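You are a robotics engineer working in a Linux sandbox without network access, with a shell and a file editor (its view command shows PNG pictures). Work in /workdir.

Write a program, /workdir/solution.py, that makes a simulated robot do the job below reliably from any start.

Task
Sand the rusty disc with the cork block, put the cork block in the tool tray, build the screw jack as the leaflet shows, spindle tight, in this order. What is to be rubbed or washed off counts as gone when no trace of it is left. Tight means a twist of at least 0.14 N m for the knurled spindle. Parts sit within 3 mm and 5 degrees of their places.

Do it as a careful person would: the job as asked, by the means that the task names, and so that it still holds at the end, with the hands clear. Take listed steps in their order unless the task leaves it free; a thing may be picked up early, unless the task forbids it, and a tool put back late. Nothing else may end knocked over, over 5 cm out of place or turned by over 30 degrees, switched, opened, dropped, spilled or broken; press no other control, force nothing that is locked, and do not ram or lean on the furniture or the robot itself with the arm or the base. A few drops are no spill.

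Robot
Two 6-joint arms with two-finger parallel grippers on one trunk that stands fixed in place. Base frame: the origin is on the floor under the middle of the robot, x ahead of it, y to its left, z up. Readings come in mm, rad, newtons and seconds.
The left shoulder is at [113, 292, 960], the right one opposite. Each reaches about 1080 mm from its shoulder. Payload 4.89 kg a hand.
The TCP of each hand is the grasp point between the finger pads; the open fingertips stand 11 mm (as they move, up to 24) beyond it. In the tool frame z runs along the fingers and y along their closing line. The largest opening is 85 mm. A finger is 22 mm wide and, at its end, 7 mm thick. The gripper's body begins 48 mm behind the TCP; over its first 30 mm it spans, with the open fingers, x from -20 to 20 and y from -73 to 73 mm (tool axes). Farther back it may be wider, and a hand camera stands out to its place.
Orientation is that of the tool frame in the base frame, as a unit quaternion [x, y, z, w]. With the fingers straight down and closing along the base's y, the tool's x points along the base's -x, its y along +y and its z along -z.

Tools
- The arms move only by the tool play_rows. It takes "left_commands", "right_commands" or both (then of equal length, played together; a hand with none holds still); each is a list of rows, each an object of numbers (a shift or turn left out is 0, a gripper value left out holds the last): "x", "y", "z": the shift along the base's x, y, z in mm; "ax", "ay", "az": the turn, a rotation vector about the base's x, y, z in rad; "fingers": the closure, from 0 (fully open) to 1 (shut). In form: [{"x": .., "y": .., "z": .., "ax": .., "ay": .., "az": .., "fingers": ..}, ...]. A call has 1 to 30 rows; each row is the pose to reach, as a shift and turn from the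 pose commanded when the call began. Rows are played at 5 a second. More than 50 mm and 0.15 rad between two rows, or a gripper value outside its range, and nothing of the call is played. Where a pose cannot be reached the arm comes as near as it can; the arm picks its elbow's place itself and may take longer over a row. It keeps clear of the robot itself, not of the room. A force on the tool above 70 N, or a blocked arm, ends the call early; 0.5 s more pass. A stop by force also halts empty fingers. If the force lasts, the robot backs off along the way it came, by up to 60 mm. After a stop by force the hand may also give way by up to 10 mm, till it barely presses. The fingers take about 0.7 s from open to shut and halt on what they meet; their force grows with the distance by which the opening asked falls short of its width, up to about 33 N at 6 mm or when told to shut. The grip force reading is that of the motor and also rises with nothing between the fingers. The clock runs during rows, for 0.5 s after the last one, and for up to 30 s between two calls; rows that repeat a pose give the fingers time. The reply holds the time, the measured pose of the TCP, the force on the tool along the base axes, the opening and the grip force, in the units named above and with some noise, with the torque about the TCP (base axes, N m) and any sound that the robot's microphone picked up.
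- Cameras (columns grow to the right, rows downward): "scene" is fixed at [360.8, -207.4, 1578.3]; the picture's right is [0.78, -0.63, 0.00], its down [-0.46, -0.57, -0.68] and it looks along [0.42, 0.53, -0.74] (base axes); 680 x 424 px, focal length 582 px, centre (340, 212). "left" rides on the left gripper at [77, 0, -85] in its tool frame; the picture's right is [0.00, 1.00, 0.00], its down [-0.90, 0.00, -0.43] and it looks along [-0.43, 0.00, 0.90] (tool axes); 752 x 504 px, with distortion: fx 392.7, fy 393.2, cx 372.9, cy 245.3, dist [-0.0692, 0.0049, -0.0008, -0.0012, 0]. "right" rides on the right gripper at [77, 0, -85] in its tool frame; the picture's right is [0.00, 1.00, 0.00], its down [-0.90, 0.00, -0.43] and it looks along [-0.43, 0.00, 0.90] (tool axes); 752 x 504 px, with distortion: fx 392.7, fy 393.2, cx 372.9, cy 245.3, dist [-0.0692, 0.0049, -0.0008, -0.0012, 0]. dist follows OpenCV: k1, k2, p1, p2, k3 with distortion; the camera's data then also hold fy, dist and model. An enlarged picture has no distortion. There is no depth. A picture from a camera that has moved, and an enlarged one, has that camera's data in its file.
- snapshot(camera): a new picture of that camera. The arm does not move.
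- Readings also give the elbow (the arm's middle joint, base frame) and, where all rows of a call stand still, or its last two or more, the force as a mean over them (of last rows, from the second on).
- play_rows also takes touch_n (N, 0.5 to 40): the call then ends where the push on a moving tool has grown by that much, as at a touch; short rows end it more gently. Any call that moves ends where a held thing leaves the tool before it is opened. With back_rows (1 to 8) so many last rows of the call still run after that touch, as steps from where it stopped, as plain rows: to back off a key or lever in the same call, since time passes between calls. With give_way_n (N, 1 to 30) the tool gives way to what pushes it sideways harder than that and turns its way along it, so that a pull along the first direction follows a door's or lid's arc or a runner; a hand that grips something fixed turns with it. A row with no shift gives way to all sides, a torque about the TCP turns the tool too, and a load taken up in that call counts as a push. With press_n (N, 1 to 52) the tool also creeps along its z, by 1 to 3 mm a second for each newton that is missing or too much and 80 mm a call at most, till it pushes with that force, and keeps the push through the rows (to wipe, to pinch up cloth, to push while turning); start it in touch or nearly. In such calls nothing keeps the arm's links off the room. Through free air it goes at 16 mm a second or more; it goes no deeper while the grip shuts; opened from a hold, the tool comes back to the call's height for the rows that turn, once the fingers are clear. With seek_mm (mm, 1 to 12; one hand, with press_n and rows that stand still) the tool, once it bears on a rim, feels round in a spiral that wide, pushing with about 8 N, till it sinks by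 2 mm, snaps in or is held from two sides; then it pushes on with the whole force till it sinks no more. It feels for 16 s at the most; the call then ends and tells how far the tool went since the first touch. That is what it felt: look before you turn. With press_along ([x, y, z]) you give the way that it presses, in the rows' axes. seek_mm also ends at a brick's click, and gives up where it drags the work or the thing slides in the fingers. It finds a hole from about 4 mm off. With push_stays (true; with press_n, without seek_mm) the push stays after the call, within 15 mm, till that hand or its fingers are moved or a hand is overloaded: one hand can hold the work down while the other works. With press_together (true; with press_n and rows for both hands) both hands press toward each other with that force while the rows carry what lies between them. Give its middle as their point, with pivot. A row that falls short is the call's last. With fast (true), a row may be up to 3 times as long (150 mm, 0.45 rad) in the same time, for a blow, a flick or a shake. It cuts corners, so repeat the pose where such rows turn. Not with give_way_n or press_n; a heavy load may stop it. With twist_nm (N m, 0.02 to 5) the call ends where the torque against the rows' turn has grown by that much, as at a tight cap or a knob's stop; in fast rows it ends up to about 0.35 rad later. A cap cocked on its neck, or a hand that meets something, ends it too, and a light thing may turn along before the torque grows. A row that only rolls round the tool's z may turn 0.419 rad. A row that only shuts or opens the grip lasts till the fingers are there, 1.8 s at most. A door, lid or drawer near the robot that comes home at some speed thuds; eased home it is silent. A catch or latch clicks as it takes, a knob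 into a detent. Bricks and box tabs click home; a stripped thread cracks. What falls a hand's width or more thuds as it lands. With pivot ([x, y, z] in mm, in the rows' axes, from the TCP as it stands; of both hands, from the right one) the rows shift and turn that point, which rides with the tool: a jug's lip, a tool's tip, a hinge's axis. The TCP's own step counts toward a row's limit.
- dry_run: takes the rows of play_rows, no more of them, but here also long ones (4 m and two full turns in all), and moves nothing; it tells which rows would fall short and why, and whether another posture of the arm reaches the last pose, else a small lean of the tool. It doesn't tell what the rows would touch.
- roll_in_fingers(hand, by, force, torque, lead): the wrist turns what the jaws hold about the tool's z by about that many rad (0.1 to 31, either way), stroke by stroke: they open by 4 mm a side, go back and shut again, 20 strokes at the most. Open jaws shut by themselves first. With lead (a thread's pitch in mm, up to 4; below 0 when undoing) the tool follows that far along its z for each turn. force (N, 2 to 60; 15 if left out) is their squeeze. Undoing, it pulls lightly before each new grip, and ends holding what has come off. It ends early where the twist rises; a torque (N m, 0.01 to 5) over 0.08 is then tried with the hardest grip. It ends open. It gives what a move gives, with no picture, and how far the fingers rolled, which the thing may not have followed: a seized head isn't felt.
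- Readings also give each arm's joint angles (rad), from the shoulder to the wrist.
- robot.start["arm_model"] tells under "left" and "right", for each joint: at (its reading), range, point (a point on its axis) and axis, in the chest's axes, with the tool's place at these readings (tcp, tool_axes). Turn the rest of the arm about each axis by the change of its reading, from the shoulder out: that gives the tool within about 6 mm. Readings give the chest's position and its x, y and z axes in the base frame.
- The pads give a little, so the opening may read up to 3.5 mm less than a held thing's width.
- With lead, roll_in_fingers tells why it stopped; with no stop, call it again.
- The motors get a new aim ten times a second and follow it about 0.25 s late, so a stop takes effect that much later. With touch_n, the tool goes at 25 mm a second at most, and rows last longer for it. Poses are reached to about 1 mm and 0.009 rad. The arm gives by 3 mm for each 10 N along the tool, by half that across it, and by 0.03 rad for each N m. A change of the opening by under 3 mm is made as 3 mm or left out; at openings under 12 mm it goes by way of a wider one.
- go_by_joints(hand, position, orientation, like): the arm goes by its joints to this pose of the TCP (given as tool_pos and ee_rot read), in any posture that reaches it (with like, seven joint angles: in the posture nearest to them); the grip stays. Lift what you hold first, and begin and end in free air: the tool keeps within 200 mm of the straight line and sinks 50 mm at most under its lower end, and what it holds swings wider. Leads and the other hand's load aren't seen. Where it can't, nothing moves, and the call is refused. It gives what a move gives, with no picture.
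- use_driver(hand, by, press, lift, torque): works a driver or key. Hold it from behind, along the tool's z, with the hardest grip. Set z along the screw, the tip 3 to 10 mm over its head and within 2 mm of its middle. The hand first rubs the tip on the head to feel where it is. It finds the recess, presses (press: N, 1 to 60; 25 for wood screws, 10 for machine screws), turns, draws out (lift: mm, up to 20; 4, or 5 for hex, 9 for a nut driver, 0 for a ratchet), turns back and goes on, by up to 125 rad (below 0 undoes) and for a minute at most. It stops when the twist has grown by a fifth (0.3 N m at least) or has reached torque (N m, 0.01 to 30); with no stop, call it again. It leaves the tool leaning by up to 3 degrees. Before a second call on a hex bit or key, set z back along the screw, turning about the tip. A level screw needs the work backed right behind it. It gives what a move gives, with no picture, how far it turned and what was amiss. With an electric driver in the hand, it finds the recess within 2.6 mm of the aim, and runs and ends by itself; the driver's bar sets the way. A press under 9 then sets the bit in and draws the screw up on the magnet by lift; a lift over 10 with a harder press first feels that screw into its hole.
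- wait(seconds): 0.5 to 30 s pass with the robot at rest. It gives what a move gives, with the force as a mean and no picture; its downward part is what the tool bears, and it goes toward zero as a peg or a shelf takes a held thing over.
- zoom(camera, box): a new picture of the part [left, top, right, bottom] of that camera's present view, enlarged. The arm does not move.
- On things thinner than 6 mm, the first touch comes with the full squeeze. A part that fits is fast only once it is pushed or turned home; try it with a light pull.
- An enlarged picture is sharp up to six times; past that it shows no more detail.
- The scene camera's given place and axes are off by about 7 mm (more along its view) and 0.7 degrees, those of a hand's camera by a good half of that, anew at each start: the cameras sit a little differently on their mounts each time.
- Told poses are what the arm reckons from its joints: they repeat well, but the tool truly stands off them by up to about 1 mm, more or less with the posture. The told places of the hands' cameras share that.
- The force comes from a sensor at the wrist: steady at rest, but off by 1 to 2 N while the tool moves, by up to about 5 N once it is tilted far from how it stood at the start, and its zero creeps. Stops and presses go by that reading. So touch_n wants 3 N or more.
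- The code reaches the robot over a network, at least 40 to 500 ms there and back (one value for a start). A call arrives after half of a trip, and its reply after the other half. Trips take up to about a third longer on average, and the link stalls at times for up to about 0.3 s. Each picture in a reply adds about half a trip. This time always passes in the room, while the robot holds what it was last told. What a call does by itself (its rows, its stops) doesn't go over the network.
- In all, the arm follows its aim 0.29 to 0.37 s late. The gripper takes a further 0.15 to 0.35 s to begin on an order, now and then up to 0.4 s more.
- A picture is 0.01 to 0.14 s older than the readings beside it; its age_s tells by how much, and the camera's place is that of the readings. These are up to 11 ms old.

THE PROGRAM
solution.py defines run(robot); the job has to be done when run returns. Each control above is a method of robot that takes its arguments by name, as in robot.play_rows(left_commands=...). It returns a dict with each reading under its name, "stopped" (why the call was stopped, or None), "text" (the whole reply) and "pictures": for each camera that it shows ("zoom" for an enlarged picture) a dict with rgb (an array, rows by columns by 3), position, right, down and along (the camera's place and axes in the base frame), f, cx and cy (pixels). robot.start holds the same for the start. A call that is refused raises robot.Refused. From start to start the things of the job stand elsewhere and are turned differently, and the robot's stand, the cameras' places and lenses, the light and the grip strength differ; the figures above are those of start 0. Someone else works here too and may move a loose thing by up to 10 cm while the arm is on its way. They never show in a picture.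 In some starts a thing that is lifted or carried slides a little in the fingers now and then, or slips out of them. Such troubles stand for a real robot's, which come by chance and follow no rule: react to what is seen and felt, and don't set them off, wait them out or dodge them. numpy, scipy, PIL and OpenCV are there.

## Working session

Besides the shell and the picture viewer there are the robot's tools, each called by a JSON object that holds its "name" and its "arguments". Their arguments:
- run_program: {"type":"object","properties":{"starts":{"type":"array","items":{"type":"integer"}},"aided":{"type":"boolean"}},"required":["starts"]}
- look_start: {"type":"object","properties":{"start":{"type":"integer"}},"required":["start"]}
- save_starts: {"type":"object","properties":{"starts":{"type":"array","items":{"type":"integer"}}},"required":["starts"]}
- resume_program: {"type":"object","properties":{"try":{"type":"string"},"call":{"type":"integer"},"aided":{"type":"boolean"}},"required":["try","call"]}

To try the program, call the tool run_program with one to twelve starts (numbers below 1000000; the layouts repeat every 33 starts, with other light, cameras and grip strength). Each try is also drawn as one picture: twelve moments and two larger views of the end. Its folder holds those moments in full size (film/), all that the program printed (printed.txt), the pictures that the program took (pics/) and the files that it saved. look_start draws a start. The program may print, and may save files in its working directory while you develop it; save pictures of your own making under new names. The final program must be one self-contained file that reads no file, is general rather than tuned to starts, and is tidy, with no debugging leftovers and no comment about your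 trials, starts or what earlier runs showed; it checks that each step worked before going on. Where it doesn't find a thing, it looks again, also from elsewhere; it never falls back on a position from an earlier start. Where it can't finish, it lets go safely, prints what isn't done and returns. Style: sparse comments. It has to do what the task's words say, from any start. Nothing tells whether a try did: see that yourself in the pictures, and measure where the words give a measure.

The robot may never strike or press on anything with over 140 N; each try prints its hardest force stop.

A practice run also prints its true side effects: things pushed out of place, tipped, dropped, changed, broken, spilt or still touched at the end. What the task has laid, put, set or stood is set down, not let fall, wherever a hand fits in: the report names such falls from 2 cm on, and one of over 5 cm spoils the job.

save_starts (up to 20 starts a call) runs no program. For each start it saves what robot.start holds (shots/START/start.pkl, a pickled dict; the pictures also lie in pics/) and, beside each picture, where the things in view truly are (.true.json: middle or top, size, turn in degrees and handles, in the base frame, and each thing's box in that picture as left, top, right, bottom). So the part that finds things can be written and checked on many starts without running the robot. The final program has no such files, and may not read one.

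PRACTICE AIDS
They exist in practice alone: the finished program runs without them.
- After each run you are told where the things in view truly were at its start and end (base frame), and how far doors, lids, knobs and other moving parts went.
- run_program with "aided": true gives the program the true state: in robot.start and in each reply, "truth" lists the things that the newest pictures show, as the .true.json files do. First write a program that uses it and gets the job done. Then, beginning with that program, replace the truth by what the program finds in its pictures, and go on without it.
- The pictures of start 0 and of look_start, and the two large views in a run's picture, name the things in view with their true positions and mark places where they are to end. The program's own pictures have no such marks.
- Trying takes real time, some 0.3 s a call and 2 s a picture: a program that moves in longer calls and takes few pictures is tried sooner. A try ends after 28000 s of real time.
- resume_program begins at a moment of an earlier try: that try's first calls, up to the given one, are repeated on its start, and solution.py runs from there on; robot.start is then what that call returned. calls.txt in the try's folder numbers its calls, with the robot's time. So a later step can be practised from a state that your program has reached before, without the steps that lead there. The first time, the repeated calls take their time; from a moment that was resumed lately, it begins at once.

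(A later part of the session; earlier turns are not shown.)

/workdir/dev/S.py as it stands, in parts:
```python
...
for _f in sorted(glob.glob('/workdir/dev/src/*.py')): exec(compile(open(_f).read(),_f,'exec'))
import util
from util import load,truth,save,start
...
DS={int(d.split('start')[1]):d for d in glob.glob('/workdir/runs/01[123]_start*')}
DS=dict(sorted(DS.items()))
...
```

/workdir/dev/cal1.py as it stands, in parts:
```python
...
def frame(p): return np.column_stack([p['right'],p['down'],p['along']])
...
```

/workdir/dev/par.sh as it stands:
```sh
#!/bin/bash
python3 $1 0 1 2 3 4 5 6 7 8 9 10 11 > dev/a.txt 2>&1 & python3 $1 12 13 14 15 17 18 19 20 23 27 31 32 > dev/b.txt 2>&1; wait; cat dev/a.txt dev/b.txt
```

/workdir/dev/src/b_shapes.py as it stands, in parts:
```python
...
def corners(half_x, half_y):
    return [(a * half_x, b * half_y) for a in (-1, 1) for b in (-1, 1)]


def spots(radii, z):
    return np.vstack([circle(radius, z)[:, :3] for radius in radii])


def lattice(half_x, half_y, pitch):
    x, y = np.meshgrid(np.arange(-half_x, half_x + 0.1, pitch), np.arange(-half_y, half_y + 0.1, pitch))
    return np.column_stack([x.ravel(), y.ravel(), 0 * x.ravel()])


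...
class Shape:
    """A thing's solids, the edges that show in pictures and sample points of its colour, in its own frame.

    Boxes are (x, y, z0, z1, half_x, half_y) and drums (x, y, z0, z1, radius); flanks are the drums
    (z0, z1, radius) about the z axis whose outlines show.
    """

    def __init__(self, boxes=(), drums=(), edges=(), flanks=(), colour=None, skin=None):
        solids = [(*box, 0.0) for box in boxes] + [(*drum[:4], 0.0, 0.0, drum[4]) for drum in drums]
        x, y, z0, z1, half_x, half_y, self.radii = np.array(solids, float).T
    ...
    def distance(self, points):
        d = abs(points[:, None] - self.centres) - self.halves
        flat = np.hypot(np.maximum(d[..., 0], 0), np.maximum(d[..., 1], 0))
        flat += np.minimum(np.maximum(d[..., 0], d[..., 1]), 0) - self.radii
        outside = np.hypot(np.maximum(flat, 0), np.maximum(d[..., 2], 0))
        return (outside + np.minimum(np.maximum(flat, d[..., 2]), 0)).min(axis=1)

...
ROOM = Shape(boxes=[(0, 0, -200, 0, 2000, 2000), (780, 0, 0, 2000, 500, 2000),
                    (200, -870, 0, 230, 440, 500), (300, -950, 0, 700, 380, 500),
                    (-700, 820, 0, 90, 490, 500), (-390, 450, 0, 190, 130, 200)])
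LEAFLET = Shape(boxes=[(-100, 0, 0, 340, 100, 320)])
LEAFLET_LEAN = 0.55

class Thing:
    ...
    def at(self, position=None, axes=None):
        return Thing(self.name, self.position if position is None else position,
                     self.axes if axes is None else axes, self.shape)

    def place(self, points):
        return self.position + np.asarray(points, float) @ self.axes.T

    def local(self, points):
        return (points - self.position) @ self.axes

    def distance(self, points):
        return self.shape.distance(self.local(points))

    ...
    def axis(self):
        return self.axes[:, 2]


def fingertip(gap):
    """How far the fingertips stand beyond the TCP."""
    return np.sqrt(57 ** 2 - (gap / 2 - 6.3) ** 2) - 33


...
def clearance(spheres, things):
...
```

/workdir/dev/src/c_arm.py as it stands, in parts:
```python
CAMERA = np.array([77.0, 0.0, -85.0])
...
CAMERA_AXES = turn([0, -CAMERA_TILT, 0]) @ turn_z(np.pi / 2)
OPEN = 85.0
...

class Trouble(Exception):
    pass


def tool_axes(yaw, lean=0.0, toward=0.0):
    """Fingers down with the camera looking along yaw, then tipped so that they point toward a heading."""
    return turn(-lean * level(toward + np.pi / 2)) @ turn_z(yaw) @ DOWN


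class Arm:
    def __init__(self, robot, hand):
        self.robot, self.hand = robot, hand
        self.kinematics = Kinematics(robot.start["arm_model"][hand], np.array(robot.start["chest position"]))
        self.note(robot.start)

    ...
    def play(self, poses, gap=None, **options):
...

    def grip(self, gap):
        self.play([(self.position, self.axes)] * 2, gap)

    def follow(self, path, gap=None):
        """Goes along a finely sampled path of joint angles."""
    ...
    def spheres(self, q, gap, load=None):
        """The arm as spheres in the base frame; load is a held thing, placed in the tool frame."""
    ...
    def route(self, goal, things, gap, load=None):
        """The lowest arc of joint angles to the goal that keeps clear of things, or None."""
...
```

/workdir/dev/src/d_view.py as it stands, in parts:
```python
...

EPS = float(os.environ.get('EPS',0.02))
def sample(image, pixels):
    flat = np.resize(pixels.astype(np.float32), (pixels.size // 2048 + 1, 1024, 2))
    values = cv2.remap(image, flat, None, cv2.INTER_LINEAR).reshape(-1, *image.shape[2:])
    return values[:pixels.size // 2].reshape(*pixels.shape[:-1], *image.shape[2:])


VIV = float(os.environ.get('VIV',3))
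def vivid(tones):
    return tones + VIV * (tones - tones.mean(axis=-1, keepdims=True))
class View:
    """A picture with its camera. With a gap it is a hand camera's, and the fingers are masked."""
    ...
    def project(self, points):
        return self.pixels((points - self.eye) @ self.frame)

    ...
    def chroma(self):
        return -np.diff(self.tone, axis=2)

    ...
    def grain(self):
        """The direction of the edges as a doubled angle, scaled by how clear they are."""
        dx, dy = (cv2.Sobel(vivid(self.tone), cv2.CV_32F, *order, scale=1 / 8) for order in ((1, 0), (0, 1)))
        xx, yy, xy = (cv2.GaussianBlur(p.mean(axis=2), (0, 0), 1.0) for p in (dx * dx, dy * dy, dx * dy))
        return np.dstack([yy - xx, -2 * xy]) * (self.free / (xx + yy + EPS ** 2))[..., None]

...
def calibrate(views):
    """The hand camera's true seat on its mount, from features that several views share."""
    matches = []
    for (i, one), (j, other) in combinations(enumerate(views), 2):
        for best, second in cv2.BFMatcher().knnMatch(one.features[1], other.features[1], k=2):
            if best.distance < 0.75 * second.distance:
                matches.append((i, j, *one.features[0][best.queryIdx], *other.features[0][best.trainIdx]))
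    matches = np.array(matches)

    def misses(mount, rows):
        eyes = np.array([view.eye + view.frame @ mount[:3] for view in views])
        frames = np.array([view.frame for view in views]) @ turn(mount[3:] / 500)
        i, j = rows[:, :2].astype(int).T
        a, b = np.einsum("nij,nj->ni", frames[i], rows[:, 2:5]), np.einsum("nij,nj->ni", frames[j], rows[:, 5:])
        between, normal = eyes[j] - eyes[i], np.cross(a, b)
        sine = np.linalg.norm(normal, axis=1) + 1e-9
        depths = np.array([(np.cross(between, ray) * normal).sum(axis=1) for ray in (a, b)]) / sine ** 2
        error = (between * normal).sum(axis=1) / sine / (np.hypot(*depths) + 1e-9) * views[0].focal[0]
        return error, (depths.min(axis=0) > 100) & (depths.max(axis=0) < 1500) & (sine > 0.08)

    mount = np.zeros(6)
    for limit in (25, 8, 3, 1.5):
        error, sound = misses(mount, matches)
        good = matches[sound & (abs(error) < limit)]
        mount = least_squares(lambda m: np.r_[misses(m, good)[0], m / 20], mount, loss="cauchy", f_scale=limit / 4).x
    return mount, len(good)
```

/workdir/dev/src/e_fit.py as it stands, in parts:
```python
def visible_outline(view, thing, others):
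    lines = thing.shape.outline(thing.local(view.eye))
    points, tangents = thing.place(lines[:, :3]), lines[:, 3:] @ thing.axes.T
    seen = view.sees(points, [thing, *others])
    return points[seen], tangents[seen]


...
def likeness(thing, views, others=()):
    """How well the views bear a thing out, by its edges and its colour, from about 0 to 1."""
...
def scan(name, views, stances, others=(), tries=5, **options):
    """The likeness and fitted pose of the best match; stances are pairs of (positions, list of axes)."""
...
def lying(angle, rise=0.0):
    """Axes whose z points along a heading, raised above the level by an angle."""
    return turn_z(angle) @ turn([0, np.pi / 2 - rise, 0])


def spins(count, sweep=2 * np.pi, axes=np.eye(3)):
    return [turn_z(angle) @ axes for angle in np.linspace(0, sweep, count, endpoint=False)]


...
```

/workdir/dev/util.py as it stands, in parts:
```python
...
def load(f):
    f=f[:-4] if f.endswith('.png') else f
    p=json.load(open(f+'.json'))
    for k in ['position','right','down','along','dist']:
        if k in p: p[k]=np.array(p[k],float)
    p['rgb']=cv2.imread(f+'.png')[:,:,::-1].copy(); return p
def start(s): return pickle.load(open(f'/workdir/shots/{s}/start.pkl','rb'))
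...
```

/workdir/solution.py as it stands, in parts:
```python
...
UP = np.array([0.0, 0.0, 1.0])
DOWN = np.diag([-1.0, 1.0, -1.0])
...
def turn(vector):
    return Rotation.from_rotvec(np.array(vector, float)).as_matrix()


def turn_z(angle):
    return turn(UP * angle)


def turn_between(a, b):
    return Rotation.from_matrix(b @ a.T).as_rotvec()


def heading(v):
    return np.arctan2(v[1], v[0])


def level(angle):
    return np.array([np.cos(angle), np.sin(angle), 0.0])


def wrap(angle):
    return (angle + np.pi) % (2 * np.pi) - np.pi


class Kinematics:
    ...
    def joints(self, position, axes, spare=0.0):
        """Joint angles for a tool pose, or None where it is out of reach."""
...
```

```bash
cd /workdir; python3 - <<'EOF'
import re
p='dev/src/d_view.py'; s=open(p).read()
s=s.replace("EPS = float(os.environ.get('EPS',0.02))\n","").replace("EPS ** 2","0.02 ** 2").replace("VIV = float(os.environ.get('VIV',3))\n","").replace("VIV * (","3 * (")
s=s.replace("    return mount, len(good)","    return mount")
open(p,'w').write(s)
p='dev/src/c_arm.py'; s=open(p).read()
s=s.replace('''    def grip(self, gap):
        self.play([(self.position, self.axes)] * 2, gap)
''','''    def settle(self, position, axes):
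        for _ in range(3):
            if np.linalg.norm(position - self.position) < 0.2 and np.linalg.norm(turn_between(self.axes, axes)) < 0.003:
                break
            self.line(position, axes, step=10, rest=1)

    def grip(self, gap):
        self.play([(self.position, self.axes)] * 4, gap)

    def viewpoint(self, target, distance, spin, slant, row, things, load=None):
        """Joint angles from which the camera looks at a target, about as far turned and slanted as asked."""
        outward, options = heading(target - self.kinematics.base), []
        for yaw, lean, off_row in product(np.radians(range(-165, 166, 30)), np.radians(range(-15, 46, 15)), (0, 0.1)):
            axes = tool_axes(outward + yaw, lean, outward)
            sight = axes @ CAMERA_AXES @ [0, np.sin(row - off_row), np.cos(row - off_row)]
            q = self.kinematics.joints(target - distance * sight - axes @ CAMERA, axes, 0.1)
            if q is not None:
                cost = abs(np.arccos(-sight[2]) - slant) + off_row + 0.05 * abs(q - self.q).max()
                options.append((cost + (0 if spin is None else abs(yaw - spin)), q))
        for _, q in sorted(options, key=lambda option: option[0]):
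            if clearance(self.spheres(q, self.gap, load), things) > 20:
                return q
        return None
''')
open(p,'w').write(s)
EOF
cat > dev/src/f_plan.py <<'EOF'


class Hold:
    """A way to hold a thing: the tool's axes in the thing's frame, and how far the fingertips pass a site on it."""

    def __init__(self, name, cost, site, axes, width, bite=0.0):
        tcp = site + axes[:, 2] * (bite - fingertip(width))
        self.cost, self.width, self.load = cost, width, Thing(name, -tcp @ axes, axes.T)


def leaning(lean, roll=0.0):
    return turn([0, lean, 0]) @ DOWN @ turn_z(roll)


def top_holds(name, width, lowest, offsets=(0,)):
    """Holds from above whose lowest fingertip corner is at a given height on the thing."""
    for lean, offset in product((0, 0.2, -0.2, 0.38, -0.38, 0.55, -0.55), offsets):
        site = np.array([offset, 0, lowest + 5 * abs(np.sin(lean))]) + 6 * np.sign(lean) * leaning(lean)[:, 0]
        yield Hold(name, 4 * abs(lean) + abs(offset) / 15, site, leaning(lean), width)


def spindle_holds():
    for lean, roll in product((0.78, 0.6, 0.95, 1.13, 0.43), (0, np.pi)):
        yield Hold("spindle", 2 * abs(lean - 0.8) + roll / 3, 0 * UP, leaning(-lean, roll), 40, 11)
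    yield from top_holds("spindle", 40, -5)


def spindle_shifts():
    """Holds that only serve to move the lying spindle out of a tight spot."""
    for roll in (0, np.pi):
        yield Hold("spindle", 0, 0 * UP, leaning(-np.pi / 2, roll), 40, 11)
        yield Hold("spindle", 1, 21 * UP, leaning(-np.pi / 2, roll), 12, 8)
        yield Hold("spindle", 0.5, 0 * UP, leaning(-np.pi / 2, roll + np.pi / 2), 16, -11.5)
        yield Hold("spindle", 1, 2.5 * UP, leaning(-np.pi / 2, roll + np.pi / 2), 67, 8)


HOLDS = {
    "block": list(top_holds("block", 48, -5, (0, 12, -12, 24, -24))),
    "disc": list(top_holds("disc", 50, -1.5)),
    "ring": list(top_holds("ring", 32, -3)),
    "saddle": list(top_holds("saddle", 58, -3)),
    "spindle": list(spindle_holds()),
}
SHIFTS = {**HOLDS, "spindle": list(spindle_shifts())}
STANDOFF = 70.0


def alike(thing):
    """The poses in which a thing looks the same."""
    count = 2 if thing.name == "block" else 24
    return [thing.at(axes=thing.axes @ spin) for spin in spins(count)]


def hand_for(load, thing):
    axes = thing.axes @ load.axes.T
    return thing.position - axes @ load.position, axes


class Planner:
    """Weighs holds and goals by reach and by the room that the arm has among things."""

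    def __init__(self, arm, things):
        self.arm, self.things = arm, things

    def room(self, position, axes, gap, load=None, more=()):
        q = self.arm.kinematics.joints(position, axes, 0.06)
        return -np.inf if q is None else clearance(self.arm.spheres(q, gap, load), [*self.things, *more])

    def effort(self, position, axes, start):
        q = self.arm.kinematics.joints(position, axes, 0.06)
        if q is None:
            return np.inf, None
        return 0.12 * abs(q - start).max() + 3 * max(0.6 - q[2], 0) + 2 * max(abs(q[4] - np.pi / 2) - 0.7, 0), q

    def ways_to_take(self, thing, hold):
        for pose in alike(thing):
            position, axes = hand_for(hold.load, pose)
            cost, q = self.effort(position, axes, self.arm.q)
            if q is None or axes[2, 2] > -0.4 or self.room(position, axes, hold.width) < 0.8:
                continue
            for slack in (16, 10, 6):
                gap = min(hold.width + slack, OPEN)
                way = [position - back * axes[:, 2] for back in (0, 12, 30, 50, STANDOFF)]
                if all(self.room(p, axes, gap, more=[thing]) > 0.8 for p in way):
                    ease = min(self.room(position + up * UP, axes, gap) for up in (5, 25, 50))
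                    if ease > 0.8:
                        yield cost + 3 * abs(axes[2, 1]) + (16 - slack) / 8 + max(6 - ease, 0) / 4, q, pose, gap
                        break

    def way_to_put(self, load, width, goals, start):
        """The cheapest goal that a held thing can be brought to, with its cost."""
        options = [(goal.cost + self.effort(*hand_for(load, goal.pose), start)[0], goal) for goal in goals]
        for cost, goal in sorted(options, key=lambda option: option[0]):
            if np.isinf(cost):
                break
            position, axes = hand_for(load, goal.pose)
            places = [position + 4 * UP + goal.pose.axes @ shift for shift in goal.sway]
            if all(self.room(p, axes, gap, None if goal.entry else load) > 2
                   for p in [*places, position + (goal.entry + 35) * UP] for gap in (width, width + 12)):
                return cost, goal
        return np.inf, None

    def choose(self, thing, holds, errands):
        """The best (hold, pose, opening) that serves one goal of each errand, or None."""
        best = (np.inf, None)
        for hold in sorted(holds, key=lambda hold: hold.cost):
            if hold.cost > best[0]:
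                break
            ways = list(self.ways_to_take(thing, hold))
            if ways:
                cost, q, pose, gap = min(ways, key=lambda way: way[0])
                cost += hold.cost + sum(self.way_to_put(hold.load, hold.width, goals, q)[0] for goals in errands)
                best = min(best, (cost, (hold, pose, gap)), key=lambda option: option[0])
        return best[1]


class Goal:
    """A pose to bring a thing to; entry is how deep it goes in or over, and sway where it has to move about."""

    def __init__(self, pose, entry=0.0, cost=0.0, sway=((0, 0, 0),)):
        self.pose, self.entry, self.cost, self.sway = pose, entry, cost, sway
EOF
cat > dev/src/g_scene.py <<'EOF'


LOOSE = ("tray", "block", "saddle", "ring", "disc", "spindle")
AREA = lattice(152, 400, 4) + [-84, 44, 0]
OVERVIEW = [(-90, 230, 15), (-90, 30, 15), (-90, -170, 15)]

# For each part: what carries it, the height of its origin over that one's, and how deep it goes in or over.
SEATS = {"spindle": ("body", 84.0, 7.0), "ring": ("body", 97.5, 28.0), "saddle": ("body", 117.0, 17.0),
         "disc": ("saddle", 14.5, 3.0)}
THREAD_TRAVEL = 15.7


def plausible(name):
    return 0.4 if name == "spindle" else 0.5


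def squared_up(thing):
    """The pose with a slight tilt taken out, and with the lying spindle's y axis level."""
    if thing.axis[2] > 0.997:
        return thing.at(axes=turn_z(heading(thing.axes[:, 0])))
    if thing.name == "spindle":
        return thing.at(axes=lying(heading(thing.axis), np.arcsin(np.clip(thing.axis[2], -1, 1))))
    return thing


class Scene:
    """What is known of the bench, and the looking that keeps it up to date."""

    def __init__(self, robot):
        self.robot = robot
        self.arms = [Arm(robot, hand) for hand in ("left", "right")]
        self.arm = self.arms[0]
        self.mount, self.room, self.things = np.zeros(6), [], {}
        self.load, self.width, self.missing = None, 0.0, {}

    def others(self, name=None):
        return [thing for thing in self.things.values() if thing.name != name]

    def obstacles(self, name=None):
        return self.room + self.others(name)

    def held(self):
        return Thing(self.load.name, self.arm.position + self.arm.axes @ self.load.position,
                     self.arm.axes @ self.load.axes, self.load.shape)

    def check(self, stopped=None):
        if self.load is not None and self.arm.gap < self.width - 5:
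            name, self.missing[self.load.name], self.load = self.load.name, self.held().position, None
            raise Trouble(f"the {name} slipped out of the fingers")
        if stopped:
            raise Trouble("a move was stopped: " + stopped[:120])

    def travel(self, q, gap=None):
        path = None if q is None else self.arm.route(q, self.obstacles(), gap or self.arm.gap, self.load)
        if path is None:
            raise Trouble("there is no free way for the arm")
        self.check(self.arm.follow(path, gap))

    def snapshot(self):
        return View(self.robot.snapshot(camera=self.arm.hand)["pictures"][self.arm.hand], self.arm.gap, self.mount)

    def look(self, target, distance, spin=None, slant=0.0, row=-0.19):
        viewpoints = (self.arm.viewpoint(target, distance + more, spin, slant, row, self.obstacles(), self.load)
                      for more in (0, 40, 100))
        self.travel(next((q for q in viewpoints if q is not None), None), OPEN if self.load is None else None)
        return self.snapshot()

    def recalibrate(self, views):
        self.mount = calibrate([View(view.picture, view.gap) for view in views])
        return [View(view.picture, view.gap, self.mount) for view in views]

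    def take_arm(self, target):
        """Works with the arm nearest to the target from now on, and parks the other."""
        self.arm, idle = sorted(self.arms, key=lambda arm: np.linalg.norm(target - arm.kinematics.base))
        park = idle.kinematics.joints(idle.kinematics.base + [405, 110 * idle.kinematics.side, 170], tool_axes(0))
        self.check(idle.follow(idle.route(park, [], OPEN)))

    def find_body(self, aim):
        self.take_arm(aim)
        views = self.recalibrate([self.look(aim, 500, spin, slant)
                                  for spin, slant in ((-1.3, 0.15), (0, 0.55), (0, 0), (1.3, 0.15))])
        grid = aim + lattice(360, 360, 8)
        stances = [(grid + UP * z, spins(4, np.pi / 2)) for z in range(-120, 121, 15)]
        score, body = scan("body", views, stances, spread=(10, 10, 20, 0.001, 0.001, 0.3), reach=9)
        return (body, views) if score > 0.45 else (None, views)

    def survey(self):
        scene = View(self.robot.start["pictures"]["scene"])
        sight = scene.frame[:, 2]
        aim = scene.eye + sight * (self.robot.start["chest position"][2] - 200 - scene.eye[2]) / sight[2]
        aim[:2] *= min(1.0, 900 / np.hypot(*aim[:2]))
        for angle in (0, -0.35, 0.35, -0.7, 0.7):
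            body, views = self.find_body(turn_z(angle) @ aim)
            if body and min(self.arms, key=lambda a: np.linalg.norm(body.position - a.kinematics.base)) is not self.arm:
                body, views = self.find_body(body.position)
            if body:
                break
        else:
            raise Trouble("the jack's body is not to be seen")
        score, holder = scan("holder", views, [(body.position + lattice(240, 240, 4), RESTS["holder"][0][1])], [body])
        if score < 0.4:
            raise Trouble("the disc's holder is not to be seen")
        body = body.at(axes=max(spins(4, axes=body.axes), key=lambda a: (body.position - holder.position) @ a[:, 1]))
        self.room = [Thing("room", body.position, body.axes, ROOM),
                     Thing("leaflet", body.place([50, 0, 0]), body.axes @ LEAFLET_AXES, LEAFLET)]
        self.things = {"body": body, "holder": holder}
        overview = [self.look(body.place(point), 380) for point in OVERVIEW]
        close = [self.look(body.place([-10, -45, 35]), 215, spin, slant)
                 for spin, slant in ((-1.6, 0.2), (0, 0.75), (0, 0), (1.6, 0.2), (2.9, 0.2))]
        views = self.recalibrate(views + overview + close)[len(views):]
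        for name in ("body", "holder"):
            self.things[name] = fit(self.things[name], views, self.others(name), (3, 3, 3, 1e-4, 1e-4, 0.1))
        self.room[0] = self.room[0].at(self.things["body"].position)
        self.things["disc"] = Thing("disc", self.things["holder"].place([0, 0, 23.5]), self.things["holder"].axes)
        for name in ("rack", "tray", "block", "saddle", "ring", "spindle"):
            self.find(name, views=views[:3])

    def stances(self, name, points):
        """Where a thing may rest over these points: on the table, on something flat, or on the jack."""
        ground = np.column_stack([points[:, :2], np.full(len(points), self.room[0].position[2])])
        floors, others = np.zeros(len(points)), self.others(name)
        for height, other in product((4, 20, 28), others if name in HOLDS else []):
            floors[other.distance(ground + (height - 1) * UP) < 0] = height
        stances = []
        for height, turns in RESTS[name]:
            positions = ground + np.outer(floors + height, UP)
            free = np.min([other.distance(positions) for other in others], axis=0) > min(height / 2, 10) - 3
            stances.append((positions[free], turns))
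        if name in SEATS and SEATS[name][0] in self.things:
            stances.append((self.seat(name).position + np.outer(np.arange(0, 32, 3), UP), spins(1)))
        return stances

    def seat(self, name):
        carrier, height, _ = SEATS[name]
        return Thing(name, self.things[carrier].place(height * UP), self.things["body"].axes)

    def sweeps(self, near, views):
        if views:
            yield views
        if near is not None:
            yield [self.look(np.r_[near[:2], self.room[0].position[2] + 15], 330, row=-0.1)]
        if not views:
            yield [self.look(self.room[0].place(point), 380) for point in OVERVIEW]
        for x, slant, spin in ((-170, 0.45, 0), (-30, 0.1, None)):
            for y in (-230, -70, 90, 250, 400):
                yield [self.look(self.room[0].place([x, y, 15]), 270, spin, slant, row=-0.1)]

    def find(self, name, near=None, views=()):
        self.things.pop(name, None)
        self.missing[name] = near
        for views in self.sweeps(near, views):
            stances = self.stances(name, self.room[0].place(AREA))
            score, thing = scan(name, views, stances, self.others(), spread=(5, 5, 2.5, 0.1, 0.1, 0.3))
            if score > plausible(name) + 0.1 and len(views) > 1:
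                self.note(thing, views)
            elif score < 0.25 or not self.examine(thing):
                continue
            del self.missing[name]
            return
        raise Trouble(f"the {name} is not to be seen")

    def note(self, thing, views):
        thing = squared_up(thing)
        if thing.axis[2] == 1:
            thing = fit(thing, views, self.others(thing.name), (2, 2, 2, 1e-4, 1e-4, 0.1), reach=2)
        self.things[thing.name] = thing

    def examine(self, thing):
        """Looks closely from two sides, and notes the thing if it is about where it is expected."""
        name, others = thing.name, self.others(thing.name)
        self.things[name] = thing
        spin = wrap(heading(-self.arm.axes[:, 0]) - heading(thing.position - self.arm.kinematics.base))
        views = [self.look(thing.position, 200, s, 0.4, row=-0.05) for s in (spin, spin - np.copysign(1.8, spin))]
        del self.things[name]
        spread = (5, 5, 5, 0.15, 0.15, 0.3)
        found = fit(thing, views, others, spread)
        score = likeness(found, views, others)
        if score < plausible(name) + 0.15:
            stances = self.stances(name, thing.position + lattice(15, 15, 3))
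            score, found = max((score, found), scan(name, views, stances, others, spread=spread), key=lambda r: r[0])
        if score > plausible(name):
            self.note(found, views)
        return score > plausible(name)

    def confirm(self, thing):
        if not self.examine(thing):
            self.find(thing.name, thing.position)

    def update(self, name, view, play=3.0):
        """Corrects a thing's pose from one view; False where the view shows that it is no longer there."""
        thing, others = self.things[name], self.others(name) + ([self.held()] if self.load else [])
        if len(visible_outline(view, thing, others)[0]) < 0.3 * len(thing.shape.edges):
            return True
        tilt = 1e-4 if thing.axis[2] > 0.999 else 0.03
        found = fit(thing, [view], others, (play, play, 0.3, tilt, tilt, play / 40), reach=play + 1)
        if likeness(found, [view], others) < plausible(name) - 0.1:
            return False
        self.things[name] = squared_up(found)
        return True
EOF
cat > dev/src/h_job.py <<'EOF'


STROKE = (18.0, 6.0)
TWIST = 0.25


class Job(Scene):
    def __init__(self, robot):
        super().__init__(robot)
        self.sanded = self.tight = False

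    def planner(self, name=None):
        return Planner(self.arm, self.obstacles(name))

    def go_near(self, position, axes, gap=None):
        self.travel(self.arm.kinematics.joints(position, axes), gap)

    def recheck_load(self, view):
        """Measures how the thing sits in the fingers; it can slide and swivel only between the pads."""
        expected, axes, name = self.held(), self.arm.axes, self.load.name
        options = {"spread": (1.5, 0.15, 1.5, 0.01, 0.08, 0.01), "frame": axes}
        thing = fit(expected, [view], reach=3, **options)
        score = likeness(thing, [view])
        if score < plausible(name) + 0.1:
            positions = expected.position + lattice(14, 14, 2) @ axes[:, [0, 2, 1]].T
            turns = [turn(axes[:, 1] * angle) @ expected.axes for angle in np.arange(-0.9, 0.91, 0.1)]
            score, thing = max((score, thing), scan(name, [view], [(positions, turns)], **options), key=lambda r: r[0])
        LOG("inhand", name, score, (thing.position - expected.position) @ axes, np.degrees(turn_between(expected.axes, thing.axes) @ axes))
        if score > plausible(name) - 0.15:
            self.load = Thing(name, (thing.position - self.arm.position) @ axes, axes.T @ thing.axes)

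    def pick(self, name, errands, holds=HOLDS):
        """Takes a thing so that it can be brought to one goal of each errand; False where no hold serves."""
        if self.load is not None:
            return True
        for attempt in range(4):
            plan = self.planner(name).choose(self.things[name], holds[name], [errand() for errand in errands])
            if plan is None:
                return False
            hold, pose, gap = plan
            position, axes = hand_for(hold.load, pose)
            self.go_near(position - STANDOFF * axes[:, 2], axes, gap)
            view = self.snapshot()
            watched = [n for n in LOOSE if n == name or (attempt == 0 and n in self.things and not self.on_jack(n))]
            moved = [n for n in watched if not self.update(n, view)]
            for other in moved:
                self.find(other, self.things[other].position)
            if not moved:
                break
        else:
            raise Trouble(f"the {name} is not where it was seen")
        thing = self.things[name]
        pose = min(alike(thing), key=lambda p: np.linalg.norm(turn_between(pose.axes, p.axes)))
        position, axes = hand_for(hold.load, pose)
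        LOG("pick", name, "cost", hold.cost, "gap", gap, "z", axes[:, 2], "at", thing.position, thing.axis)
        self.missing[name] = thing.position
        self.check(self.arm.line(position - 45 * axes[:, 2], axes))
        self.check(self.arm.line(position - 8 * axes[:, 2], axes, step=5, touch_n=6))
        self.check(self.arm.line(position, axes, step=3, rest=1, touch_n=6))
        self.arm.settle(position, axes)
        self.arm.grip(0)
        if abs(self.arm.gap - hold.width + 1) > 3.5:
            self.arm.grip(gap)
            raise Trouble(f"the fingers did not close on the {name}")
        del self.things[name], self.missing[name]
        self.width, self.load = hold.width, hold.load.at(hold.load.position + (position - self.arm.position) @ axes * [1, 0, 1])
        self.check(self.arm.line(position + 40 * UP, axes, step=10, rest=1))
        self.recheck_load(self.snapshot())
        return True

    def lower(self, errand, carrier=None):
        """Brings the held thing down on its goal until it touches; gives the goal and the hand's pose for it."""
        for _ in range(4):
            _, goal = self.planner().way_to_put(self.load, self.width, errand(), self.arm.q)
            if goal is None:
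                raise Misheld(f"the {self.load.name} cannot be brought there as it is held")
            position, axes = hand_for(self.load, goal.pose)
            self.go_near(position + (goal.entry + 28) * UP, axes)
            view = self.snapshot()
            self.recheck_load(view)
            if carrier and not self.update(carrier, view, 3.0 if carrier == "tray" else 0.5):
                if carrier == "tray":
                    self.find(carrier, self.things[carrier].position)
                    continue
            goal = min(errand(), key=lambda g: np.linalg.norm(g.pose.position - goal.pose.position)
                       + 100 * np.linalg.norm(turn_between(g.pose.axes, goal.pose.axes)))
            LOG("lower", self.load.name, "shift", hand_for(self.load, goal.pose)[0] - position, "z", axes[:, 2])
            if np.linalg.norm(turn_between(axes, hand_for(self.load, goal.pose)[1])) < 0.06:
                break
        position, axes = hand_for(self.load, goal.pose)
        above = position + (goal.entry + 5) * UP
        self.check(self.arm.line(above, axes, step=5, rest=1, touch_n=6))
        self.arm.settle(above, axes)
        self.arm.line(position - 4 * UP, axes, step=1.5, touch_n=5)
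        self.check()
        LOG("touch", self.arm.position - position, self.arm.force)
        return goal, position, axes

    def release(self):
        thing, self.load = self.held(), None
        self.things[thing.name], self.missing[thing.name] = thing, thing.position
        self.arm.grip(min(self.width + 12, OPEN))
        self.check(self.arm.line(self.arm.position - 50 * self.arm.axes[:, 2], step=10))
        del self.missing[thing.name]
        self.confirm(thing)

    def free_places(self, name):
        """Goals on the open table; the spindle lies with its thread away from the arm, as it is best taken."""
        room, others, goals = self.room[0], self.others(name), []
        near = self.things[name].position if name in self.things else self.held().position
        for point in room.place(lattice(50, 280, 25) + [-85, 100, RESTS[name][0][0]]):
            space = min(other.distance(point + np.outer([-10, 0, 20], UP)).min() for other in others)
            if space > 45:
                inward = heading(self.arm.kinematics.base - point)
                turns = [lying(inward + a) for a in (0, 0.5, -0.5)] if name == "spindle" else spins(8, axes=room.axes)
                cost = np.linalg.norm(point - near) / 400 + max(90 - space, 0) / 15
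                goals += [Goal(Thing(name, point, axes), cost=cost) for axes in turns]
        return goals

    def set_down(self):
        name = self.load.name
        places = self.free_places(name)
        self.lower(lambda: places)
        self.release()

    def shift(self, name):
        """Moves a thing to a free place."""
        if not self.pick(name, [lambda: self.free_places(name)], SHIFTS):
            return False
        self.set_down()
        return True

    def take(self, name, errands):
        """Takes a thing for the errands, after moving it or its neighbours where there is too little room."""
        for _ in range(3):
            if self.pick(name, errands):
                return
            if not any(self.shift(other) for other in self.in_the_way(name, errands)):
                break
        raise Trouble(f"there is no way to take the {name}")

    def in_the_way(self, name, errands):
        for other in ("spindle", "saddle", "ring", "block"):
            if other != name and other in self.things and not self.on_jack(other) and not (other == "block" and self.sanded):
                planner = Planner(self.arm, [thing for thing in self.obstacles(name) if thing.name != other])
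                if planner.choose(self.things[name], HOLDS[name], [errand() for errand in errands]):
                    yield other
        yield name

    def on_jack(self, name):
        offset = self.things["body"].local(self.things[name].position)
        return np.hypot(*offset[:2]) < 12 and offset[2] > 70

    def sanding_places(self):
        disc = self.things["disc"]
        sway = [(x, y, 0) for x, y in corners(STROKE[0] + 2, STROKE[1] + 2)]
        return [Goal(Thing("block", disc.position + 19.5 * UP, axes), sway=sway) for axes in spins(24, axes=disc.axes)]

    def tray_places(self):
        tray = self.things["tray"]
        return [Goal(Thing("block", tray.place([x, y, 20]), axes), cost=np.hypot(x, y) / 20)
                for x, y, axes in product((0, -12, 12), (0, -6, 6), spins(2, axes=tray.axes))]

    def warmth_of_disc(self, q):
        self.travel(q)
        view, disc = self.snapshot(), self.things["disc"]
        points = disc.place(spots(np.arange(2, 23, 2.5), 3.5))
        return sample(cv2.GaussianBlur(view.chroma.sum(axis=2), (0, 0), 1.5), view.project(points))

    def rub(self, rounds):
        goal, position, axes = self.lower(self.sanding_places)
        if abs(self.arm.position[2] - position[2]) > 3.5:
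            raise Trouble("the block did not come to rest on the disc")
        phases = np.arange(1, 31) * 2 * np.pi / 30
        offsets = np.column_stack([STROKE[0] * np.sin(5 * phases), STROKE[1] * np.sin(phases), 0 * phases])
        for _ in range(rounds):
            middle = np.r_[position[:2], self.arm.position[2]]
            self.check(self.arm.play([(middle + goal.pose.axes @ offset, axes) for offset in offsets],
                                     press_n=12, press_along=[0, 0, -1]))
        self.check(self.arm.line(position + 35 * UP, axes, step=10))

    def sand(self):
        if self.sanded:
            return
        self.take("block", [self.sanding_places, self.tray_places])
        q = self.arm.viewpoint(self.things["disc"].position, 230, None, 0.15, -0.36, self.obstacles(), self.load)
        before = None
        for rounds in (3, 2, 2, 2, 3, 3, 3):
            self.rub(rounds)
            warmth = self.warmth_of_disc(q)
            LOG("rust", np.percentile(warmth, [5, 50, 95, 100]), before is not None and np.percentile(before - warmth, [5, 50, 95, 100]))
            if before is not None and np.median(warmth) < 0.3 and np.percentile(before - warmth, 95) < 0.03:
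                self.sanded = True
                return
            before = warmth
        raise Trouble("the rust does not come off")

    def stowed(self):
        if "block" not in self.things:
            return False
        block = self.things["block"]
        feet = self.things["tray"].local(block.place([(x, y, -16) for x, y in corners(40, 24)]))
        return (abs(feet - 4 * UP) < [62, 47, 4]).all()

    def stow(self):
        if not self.stowed():
            self.take("block", [self.tray_places])
            self.lower(self.tray_places, "tray")
            self.release()
            if not self.stowed():
                raise Trouble("the block does not lie in the tray")

    def seated(self, name, above=0.0):
        if name not in self.things:
            return False
        thing = self.things[name]
        offset = thing.position - self.seat(name).position
        LOG("seated?", name, offset, np.degrees(np.arccos(thing.axis[2])))
        return np.hypot(*offset[:2]) < 1.8 and -2 < offset[2] < 2 + above and thing.axis[2] > 0.997

    def insert(self, name, above=0.0):
        carrier, _, entry = SEATS[name]

        def places():
            seat = self.seat(name)
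            return [Goal(pose, entry) for pose in alike(seat.at(seat.position + above * UP))]

        self.take(name, [places])
        _, position, axes = self.lower(places, carrier)
        if self.arm.position[2] - position[2] > 2.6:
            self.arm.play([(self.arm.position, self.arm.axes)] * 4, press_n=9, seek_mm=3, press_along=[0, 0, -1])
            self.check()
            LOG("seek", self.arm.position - position, self.arm.force)
            if self.arm.position[2] - position[2] > 2.6:
                raise Trouble(f"the {name} did not go into its place")
        self.release()

    def screw(self):
        if self.tight:
            return
        if "spindle" not in self.things or not self.on_jack("spindle"):
            self.insert("spindle", THREAD_TRAVEL)
        if not self.on_jack("spindle"):
            raise Trouble("the spindle does not stand in the body")
        spindle, seat = self.things["spindle"], self.seat("spindle")
        hold = next(top_holds("spindle", 40, -5))
        ways = self.planner("spindle").ways_to_take(seat.at(np.r_[seat.position[:2], spindle.position[2]]), hold)
        _, _, pose, gap = min(ways, key=lambda way: way[0])
        position, axes = hand_for(hold.load, pose)
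        self.go_near(position + 50 * UP, axes, gap)
        self.check(self.arm.line(position, axes, step=5, rest=1, touch_n=6))
        self.arm.settle(position, axes)
        for _ in range(3):
            reply = self.arm.note(self.robot.roll_in_fingers(hand=self.arm.hand, by=31, lead=4, torque=TWIST))
            LOG("roll", reply["stopped"], reply["text"][-200:], self.arm.position - position)
            if reply["stopped"]:
                break
        self.check(self.arm.line(self.arm.position + 55 * UP, step=10))
        self.confirm(spindle.at(np.r_[seat.position[:2], spindle.position[2] + self.arm.position[2] - 55 - position[2]]))
        self.tight = "torque asked" in (reply["stopped"] or "") and self.seated("spindle")
        if not self.tight:
            raise Trouble("the spindle is not home and tight")

    def stack(self, name):
        if not self.seated(name):
            self.insert(name)
            if not self.seated(name):
                raise Trouble(f"the {name} does not sit in its place")

    def review(self):
        for name in ("tray", "block", "saddle", "disc"):
            self.confirm(self.things[name])
        self.stow()
        self.stack("saddle")
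        self.stack("disc")

    def back_off(self):
        """Rises clear of whatever the hand is at."""
        way = UP if self.load is not None else -self.arm.axes[:, 2]
        if self.load is None and self.arm.gap < 10:
            self.arm.grip(20)
        if self.room and clearance(self.arm.spheres(self.arm.q, self.arm.gap, self.load), self.obstacles()) < 25:
            self.arm.line(self.arm.position + 45 * way, step=10)

    def attempt(self, step):
        for _ in range(6):
            try:
                self.check()
                for name, near in list(self.missing.items()):
                    self.find(name, near)
                try:
                    step()
                except Misheld:
                    self.set_down()
                    raise
                return True
            except (Trouble, self.robot.Refused) as trouble:
                print("Trying again:", trouble)
                self.back_off()
        return False

    def withdraw(self):
        if self.load is not None:
            self.missing = {}
            self.attempt(lambda: self.load is None or self.set_down())
        if self.room and self.load is None:
            self.missing = {}
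            self.attempt(lambda: self.look(self.room[0].place([-60, 0, 15]), 400))


def run(robot):
    job = Job(robot)
    steps = [("find the things", job.survey),
             ("sand the disc", job.sand),
             ("put the block in the tray", job.stow),
             ("screw the spindle in tight", job.screw),
             ("put the ring on the spindle", lambda: job.stack("ring")),
             ("put the saddle on the spindle", lambda: job.stack("saddle")),
             ("lay the disc in the saddle", lambda: job.stack("disc")),
             ("check the result", job.review)]
    while steps and job.attempt(steps[0][1]):
        LOG("done", steps[0][0])
        steps.pop(0)
    job.withdraw()
    print("Not done: " + "; ".join(title for title, _ in steps) if steps else "The job is done.")
EOF
python3 - <<'EOF'
p='dev/src/c_arm.py'; s=open(p).read()
s=s.replace('''class Trouble(Exception):
    pass
''','''class Trouble(Exception):
    """A step did not work and may be tried again."""


class Misheld(Trouble):
    """The thing in the hand has to be set down and taken anew."""
''')
open(p,'w').write(s)
p='dev/src/b_shapes.py'; s=open(p).read()
s=s.replace("LEAFLET_LEAN = 0.55","LEAFLET_AXES = turn([0, 0.55, 0]) @ turn_z(np.pi)")
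open(p,'w').write(s)
EOF
cat > dev/log.py <<'EOF'


def LOG(*a):
    import time
    def f(x):
        if isinstance(x, np.ndarray): return np.array2string(x, precision=2, suppress_small=True)
        if isinstance(x, float): return f"{x:.2f}"
        return str(x)
    with open("log.txt", "a") as o: print(f"[{NCALL[0]}]", *map(f, a), file=o)
NCALL = [0]
_run = run
def run(robot):
    import traceback, builtins
    class P:
        def __getattr__(s, k):
            v = getattr(robot, k)
            if k in ("start", "Refused"): return v
            def g(*a, **kw):
                NCALL[0] += 1
                return v(*a, **kw)
            return g
    global print
    def print(*a, **k):
        if "file" not in k: LOG("PRINT", *a)
        builtins.print(*a, **k)
    try: _run(P())
    except Exception:
        LOG(traceback.format_exc()); builtins.print(traceback.format_exc()[-500:])
EOF
cat > dev/mk.sh <<'EOF'
#!/bin/bash
cd /workdir; cat dev/src/*.py dev/log.py $1 > solution.py; python3 -c "import ast;ast.parse(open('solution.py').read())"
EOF
chmod +x dev/mk.sh; dev/mk.sh
sed -i 's/^import util$/import util\nLOG=lambda *a: None/' dev/S.py
cat > dev/t9.py <<'EOF'
from S import *
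F=pickle.load(open('dev/fits.pkl','rb'))
class R:
    def __init__(s,st): s.start=st
for s in [int(a) for a in sys.argv[1:]] or DS:
    V=views(s); st=start(s); J=Job(R(st)); B,y=util.body(s); W=turn_z(np.radians(y))
    t0=time.time(); aim=B+[100,-150,20]
    sc,body=scan("body",V[:4],[(aim+lattice(360,360,8)+UP*z,spins(4,np.pi/2)) for z in range(-120,121,15)],spread=(10,10,20,.001,.001,.3),reach=9)
    sc2,h=scan("holder",V[:4],[(body.position+lattice(240,240,4),RESTS["holder"][0][1])],[body])
    line=f'{s:2d} body {sc:.2f} {np.linalg.norm(body.position-B):.1f} hol {sc2:.2f} {time.time()-t0:.0f}s'
    J.arm=J.arms[int(B[1]<0)]; J.things={n:squared_up(Thing(n,*v)) for n,v in F[s].items()}; J.things['disc']=J.things['disc'].at(axes=W)
    if 'tray' not in J.things: J.things['tray']=scan('tray',V[:4],[(B+AREA@W.T,RESTS['tray'][0][1])])[1]
    if s==32: J.things['spindle']=squared_up(scan('spindle',V[1:4],[(B+AREA@W.T+20*UP,RESTS['spindle'][0][1])],J.others('spindle'))[1])
    J.room=[Thing("room",B,W,ROOM),Thing("leaflet",B+W@[50,0,0],W@LEAFLET_AXES,LEAFLET)]
    def seat(n,ab=0):
        se=J.seat(n); return [Goal(p,SEATS[n][2]) for p in alike(se.at(se.position+ab*UP))]
    for n in ['block','spindle','ring','saddle','disc']:
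        t0=time.time()
        er=[J.sanding_places,J.tray_places] if n=='block' else [lambda:seat(n,THREAD_TRAVEL*(n=='spindle'))]
        p=J.planner(n).choose(J.things[n],HOLDS[n],[e() for e in er])
        if p is None:
            line+=f' | {n[:3]} NONE'
            for o in J.in_the_way(n,er):
                p=J.planner(o).choose(J.things[o],SHIFTS[o],[J.free_places(o)]); line+=f' shift {o[:3]} '+(f'w{p[0].width} g{p[2]:.0f}' if p else 'FAIL')
                if p: break
        else:
            a=hand_for(p[0].load,p[1])[1]; line+=f' | {n[:3]} c{p[0].cost:.1f} l{np.degrees(np.arccos(-a[2,2])):.0f} g{p[2]-p[0].width:.0f}'
        line+=f' {time.time()-t0:.0f}s'
        J.things[n]=J.seat(n) if n!='block' else J.tray_places()[0].pose
    print(line,flush=True)
EOF
dev/par.sh dev/t9.py
```

```text
 0 body 0.49 429.7 hol 0.06 3s | blo NONE shift spi w40 g56 2s | spi NONE shift spi w40 g56 0s | rin c0.0 l0 g16 0s | sad c0.0 l0 g16 0s | dis c0.0 l0 g16 0s
 1 body 0.79 0.8 hol 0.83 5s | blo c0.0 l0 g16 0s | spi NONE shift spi w16 g32 0s | rin c0.0 l0 g16 0s | sad c0.0 l0 g16 0s | dis c0.0 l0 g16 0s
 2 body 0.82 0.6 hol 0.81 5s | blo c0.0 l0 g16 0s | spi c0.0 l45 g16 0s | rin c0.0 l0 g16 0s | sad c0.0 l0 g16 0s | dis c0.0 l0 g16 0s
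/workdir/dev/t9.py:27: RuntimeWarning: invalid value encountered in arccos
  a=hand_for(p[0].load,p[1])[1]; line+=f' | {n[:3]} c{p[0].cost:.1f} l{np.degrees(np.arccos(-a[2,2])):.0f} g{p[2]-p[0].width:.0f}'
 3 body 0.83 0.4 hol 0.82 4s | blo c0.0 l0 g16 0s | spi NONE shift spi w16 g32 0s | rin c0.0 lnan g16 0s | sad c0.0 l0 g16 0s | dis c0.0 l0 g16 0s
 4 body 0.82 1.9 hol 0.83 4s | blo c0.0 l0 g16 0s | spi NONE shift spi w16 g32 0s | rin c0.0 l0 g16 0s | sad c0.0 l0 g16 0s | dis c0.0 l0 g16 0s
 5 body 0.82 0.8 hol 0.81 4s | blo c0.8 l0 g16 0s | spi c0.0 l46 g16 0s | rin c0.0 l0 g16 0s | sad c0.0 l0 g16 0s | dis c0.0 l0 g16 0s
 6 body 0.78 0.8 hol 0.82 5s | blo c0.0 l0 g16 0s | spi NONE shift spi w40 g56 0s | rin c0.0 l0 g16 0s | sad c0.0 l0 g16 0s | dis c0.0 l0 g16 0s
 7 body 0.84 0.3 hol 0.84 4s | blo c0.0 l0 g16 0s | spi NONE shift spi w16 g32 0s | rin c0.0 l0 g16 0s | sad c0.0 l0 g16 0s | dis c0.0 l0 g16 0s
 8 body 0.81 0.8 hol 0.46 4s | blo NONE shift blo w48 g64 3s | spi NONE shift spi w16 g32 0s | rin c0.8 l11 g16 0s | sad c2.2 l32 g16 0s | dis c0.0 l0 g16 0s
 9 body 0.85 1.9 hol 0.85 4s | blo c0.0 l0 g16 0s | spi c0.3 l37 g16 0s | rin c0.0 l0 g16 0s | sad c0.0 l0 g16 0s | dis c0.0 l0 g16 0s
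10 body 0.78 1.6 hol 0.81 4s | blo c0.0 l0 g16 0s | spi NONE shift spi w16 g32 0s | rin c0.0 l0 g16 0s | sad c0.0 lnan g16 0s | dis c0.0 l0 g16 0s
11 body 0.79 2.0 hol 0.85 4s | blo c0.0 l0 g16 0s | spi c0.3 l36 g16 0s | rin c0.0 l0 g16 0s | sad c0.0 l0 g16 0s | dis c0.0 l0 g16 0s
12 body 0.12 275.0 hol 0.20 4s | blo c0.0 l0 g16 0s | spi NONE shift spi w16 g32 0s | rin c0.0 l0 g16 0s | sad c0.0 l0 g16 0s | dis c0.0 l0 g16 0s
13 body 0.84 2.1 hol 0.81 5s | blo NONE shift blo w48 g64 3s | spi NONE shift spi w40 g56 0s | rin c0.0 l0 g16 0s | sad c0.0 l0 g16 0s | dis c0.0 l0 g16 0s
14 body 0.83 1.2 hol 0.85 4s | blo c0.0 l0 g16 0s | spi c0.0 l22 g16 0s | rin c0.0 l0 g16 0s | sad c0.0 l0 g16 0s | dis c0.0 l0 g16 0s
15 body 0.83 1.7 hol 0.82 4s | blo c0.0 l0 g16 0s | spi c1.1 l20 g16 0s | rin c0.0 l0 g16 0s | sad c0.0 l0 g16 0s | dis c0.0 l0 g16 0s
17 body 0.74 1.1 hol 0.52 4s | blo c0.8 l11 g16 0s | spi c0.0 l45 g16 0s | rin c0.0 l0 g16 0s | sad c0.0 l0 g16 0s | dis c0.0 l0 g16 0s
/workdir/dev/t9.py:27: RuntimeWarning: invalid value encountered in arccos
  a=hand_for(p[0].load,p[1])[1]; line+=f' | {n[:3]} c{p[0].cost:.1f} l{np.degrees(np.arccos(-a[2,2])):.0f} g{p[2]-p[0].width:.0f}'
18 body 0.82 0.6 hol 0.78 4s | blo c0.0 l0 g16 0s | spi c0.0 l45 g16 0s | rin c0.0 l0 g16 0s | sad c0.0 lnan g16 0s | dis c0.0 l0 g16 0s
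19 body 0.77 0.2 hol 0.82 4s | blo c0.0 l0 g16 0s | spi NONE shift spi w16 g32 0s | rin c0.0 l0 g16 0s | sad c0.0 l0 g16 0s | dis c0.0 l0 g16 0s
20 body 0.78 1.7 hol 0.80 4s | blo c0.0 l0 g16 0s | spi NONE shift spi w16 g32 0s | rin c0.0 l0 g16 0s | sad c0.0 l0 g16 0s | dis c0.0 l0 g16 0s
23 body 0.82 1.3 hol 0.84 4s | blo c0.0 l0 g16 0s | spi c0.0 l21 g16 0s | rin c0.0 l0 g16 0s | sad c0.0 lnan g16 0s | dis c0.0 l0 g16 0s
27 body 0.83 1.5 hol 0.81 4s | blo c0.0 l0 g16 0s | spi NONE shift spi w40 g56 0s | rin c0.0 l0 g16 0s | sad c0.0 l0 g16 0s | dis c0.0 l0 g16 0s
31 body 0.77 0.6 hol 0.77 4s | blo c0.0 l0 g16 0s | spi NONE shift spi w12 g28 0s | rin c0.0 l0 g16 0s | sad c0.0 l0 g16 0s | dis c0.0 l0 g16 0s
32 body 0.81 1.1 hol 0.86 4s | blo c0.0 l0 g16 0s | spi c0.7 l29 g10 0s | rin c0.0 l0 g16 0s | sad c0.0 l0 g16 0s | dis c0.0 l0 g16 0s
```

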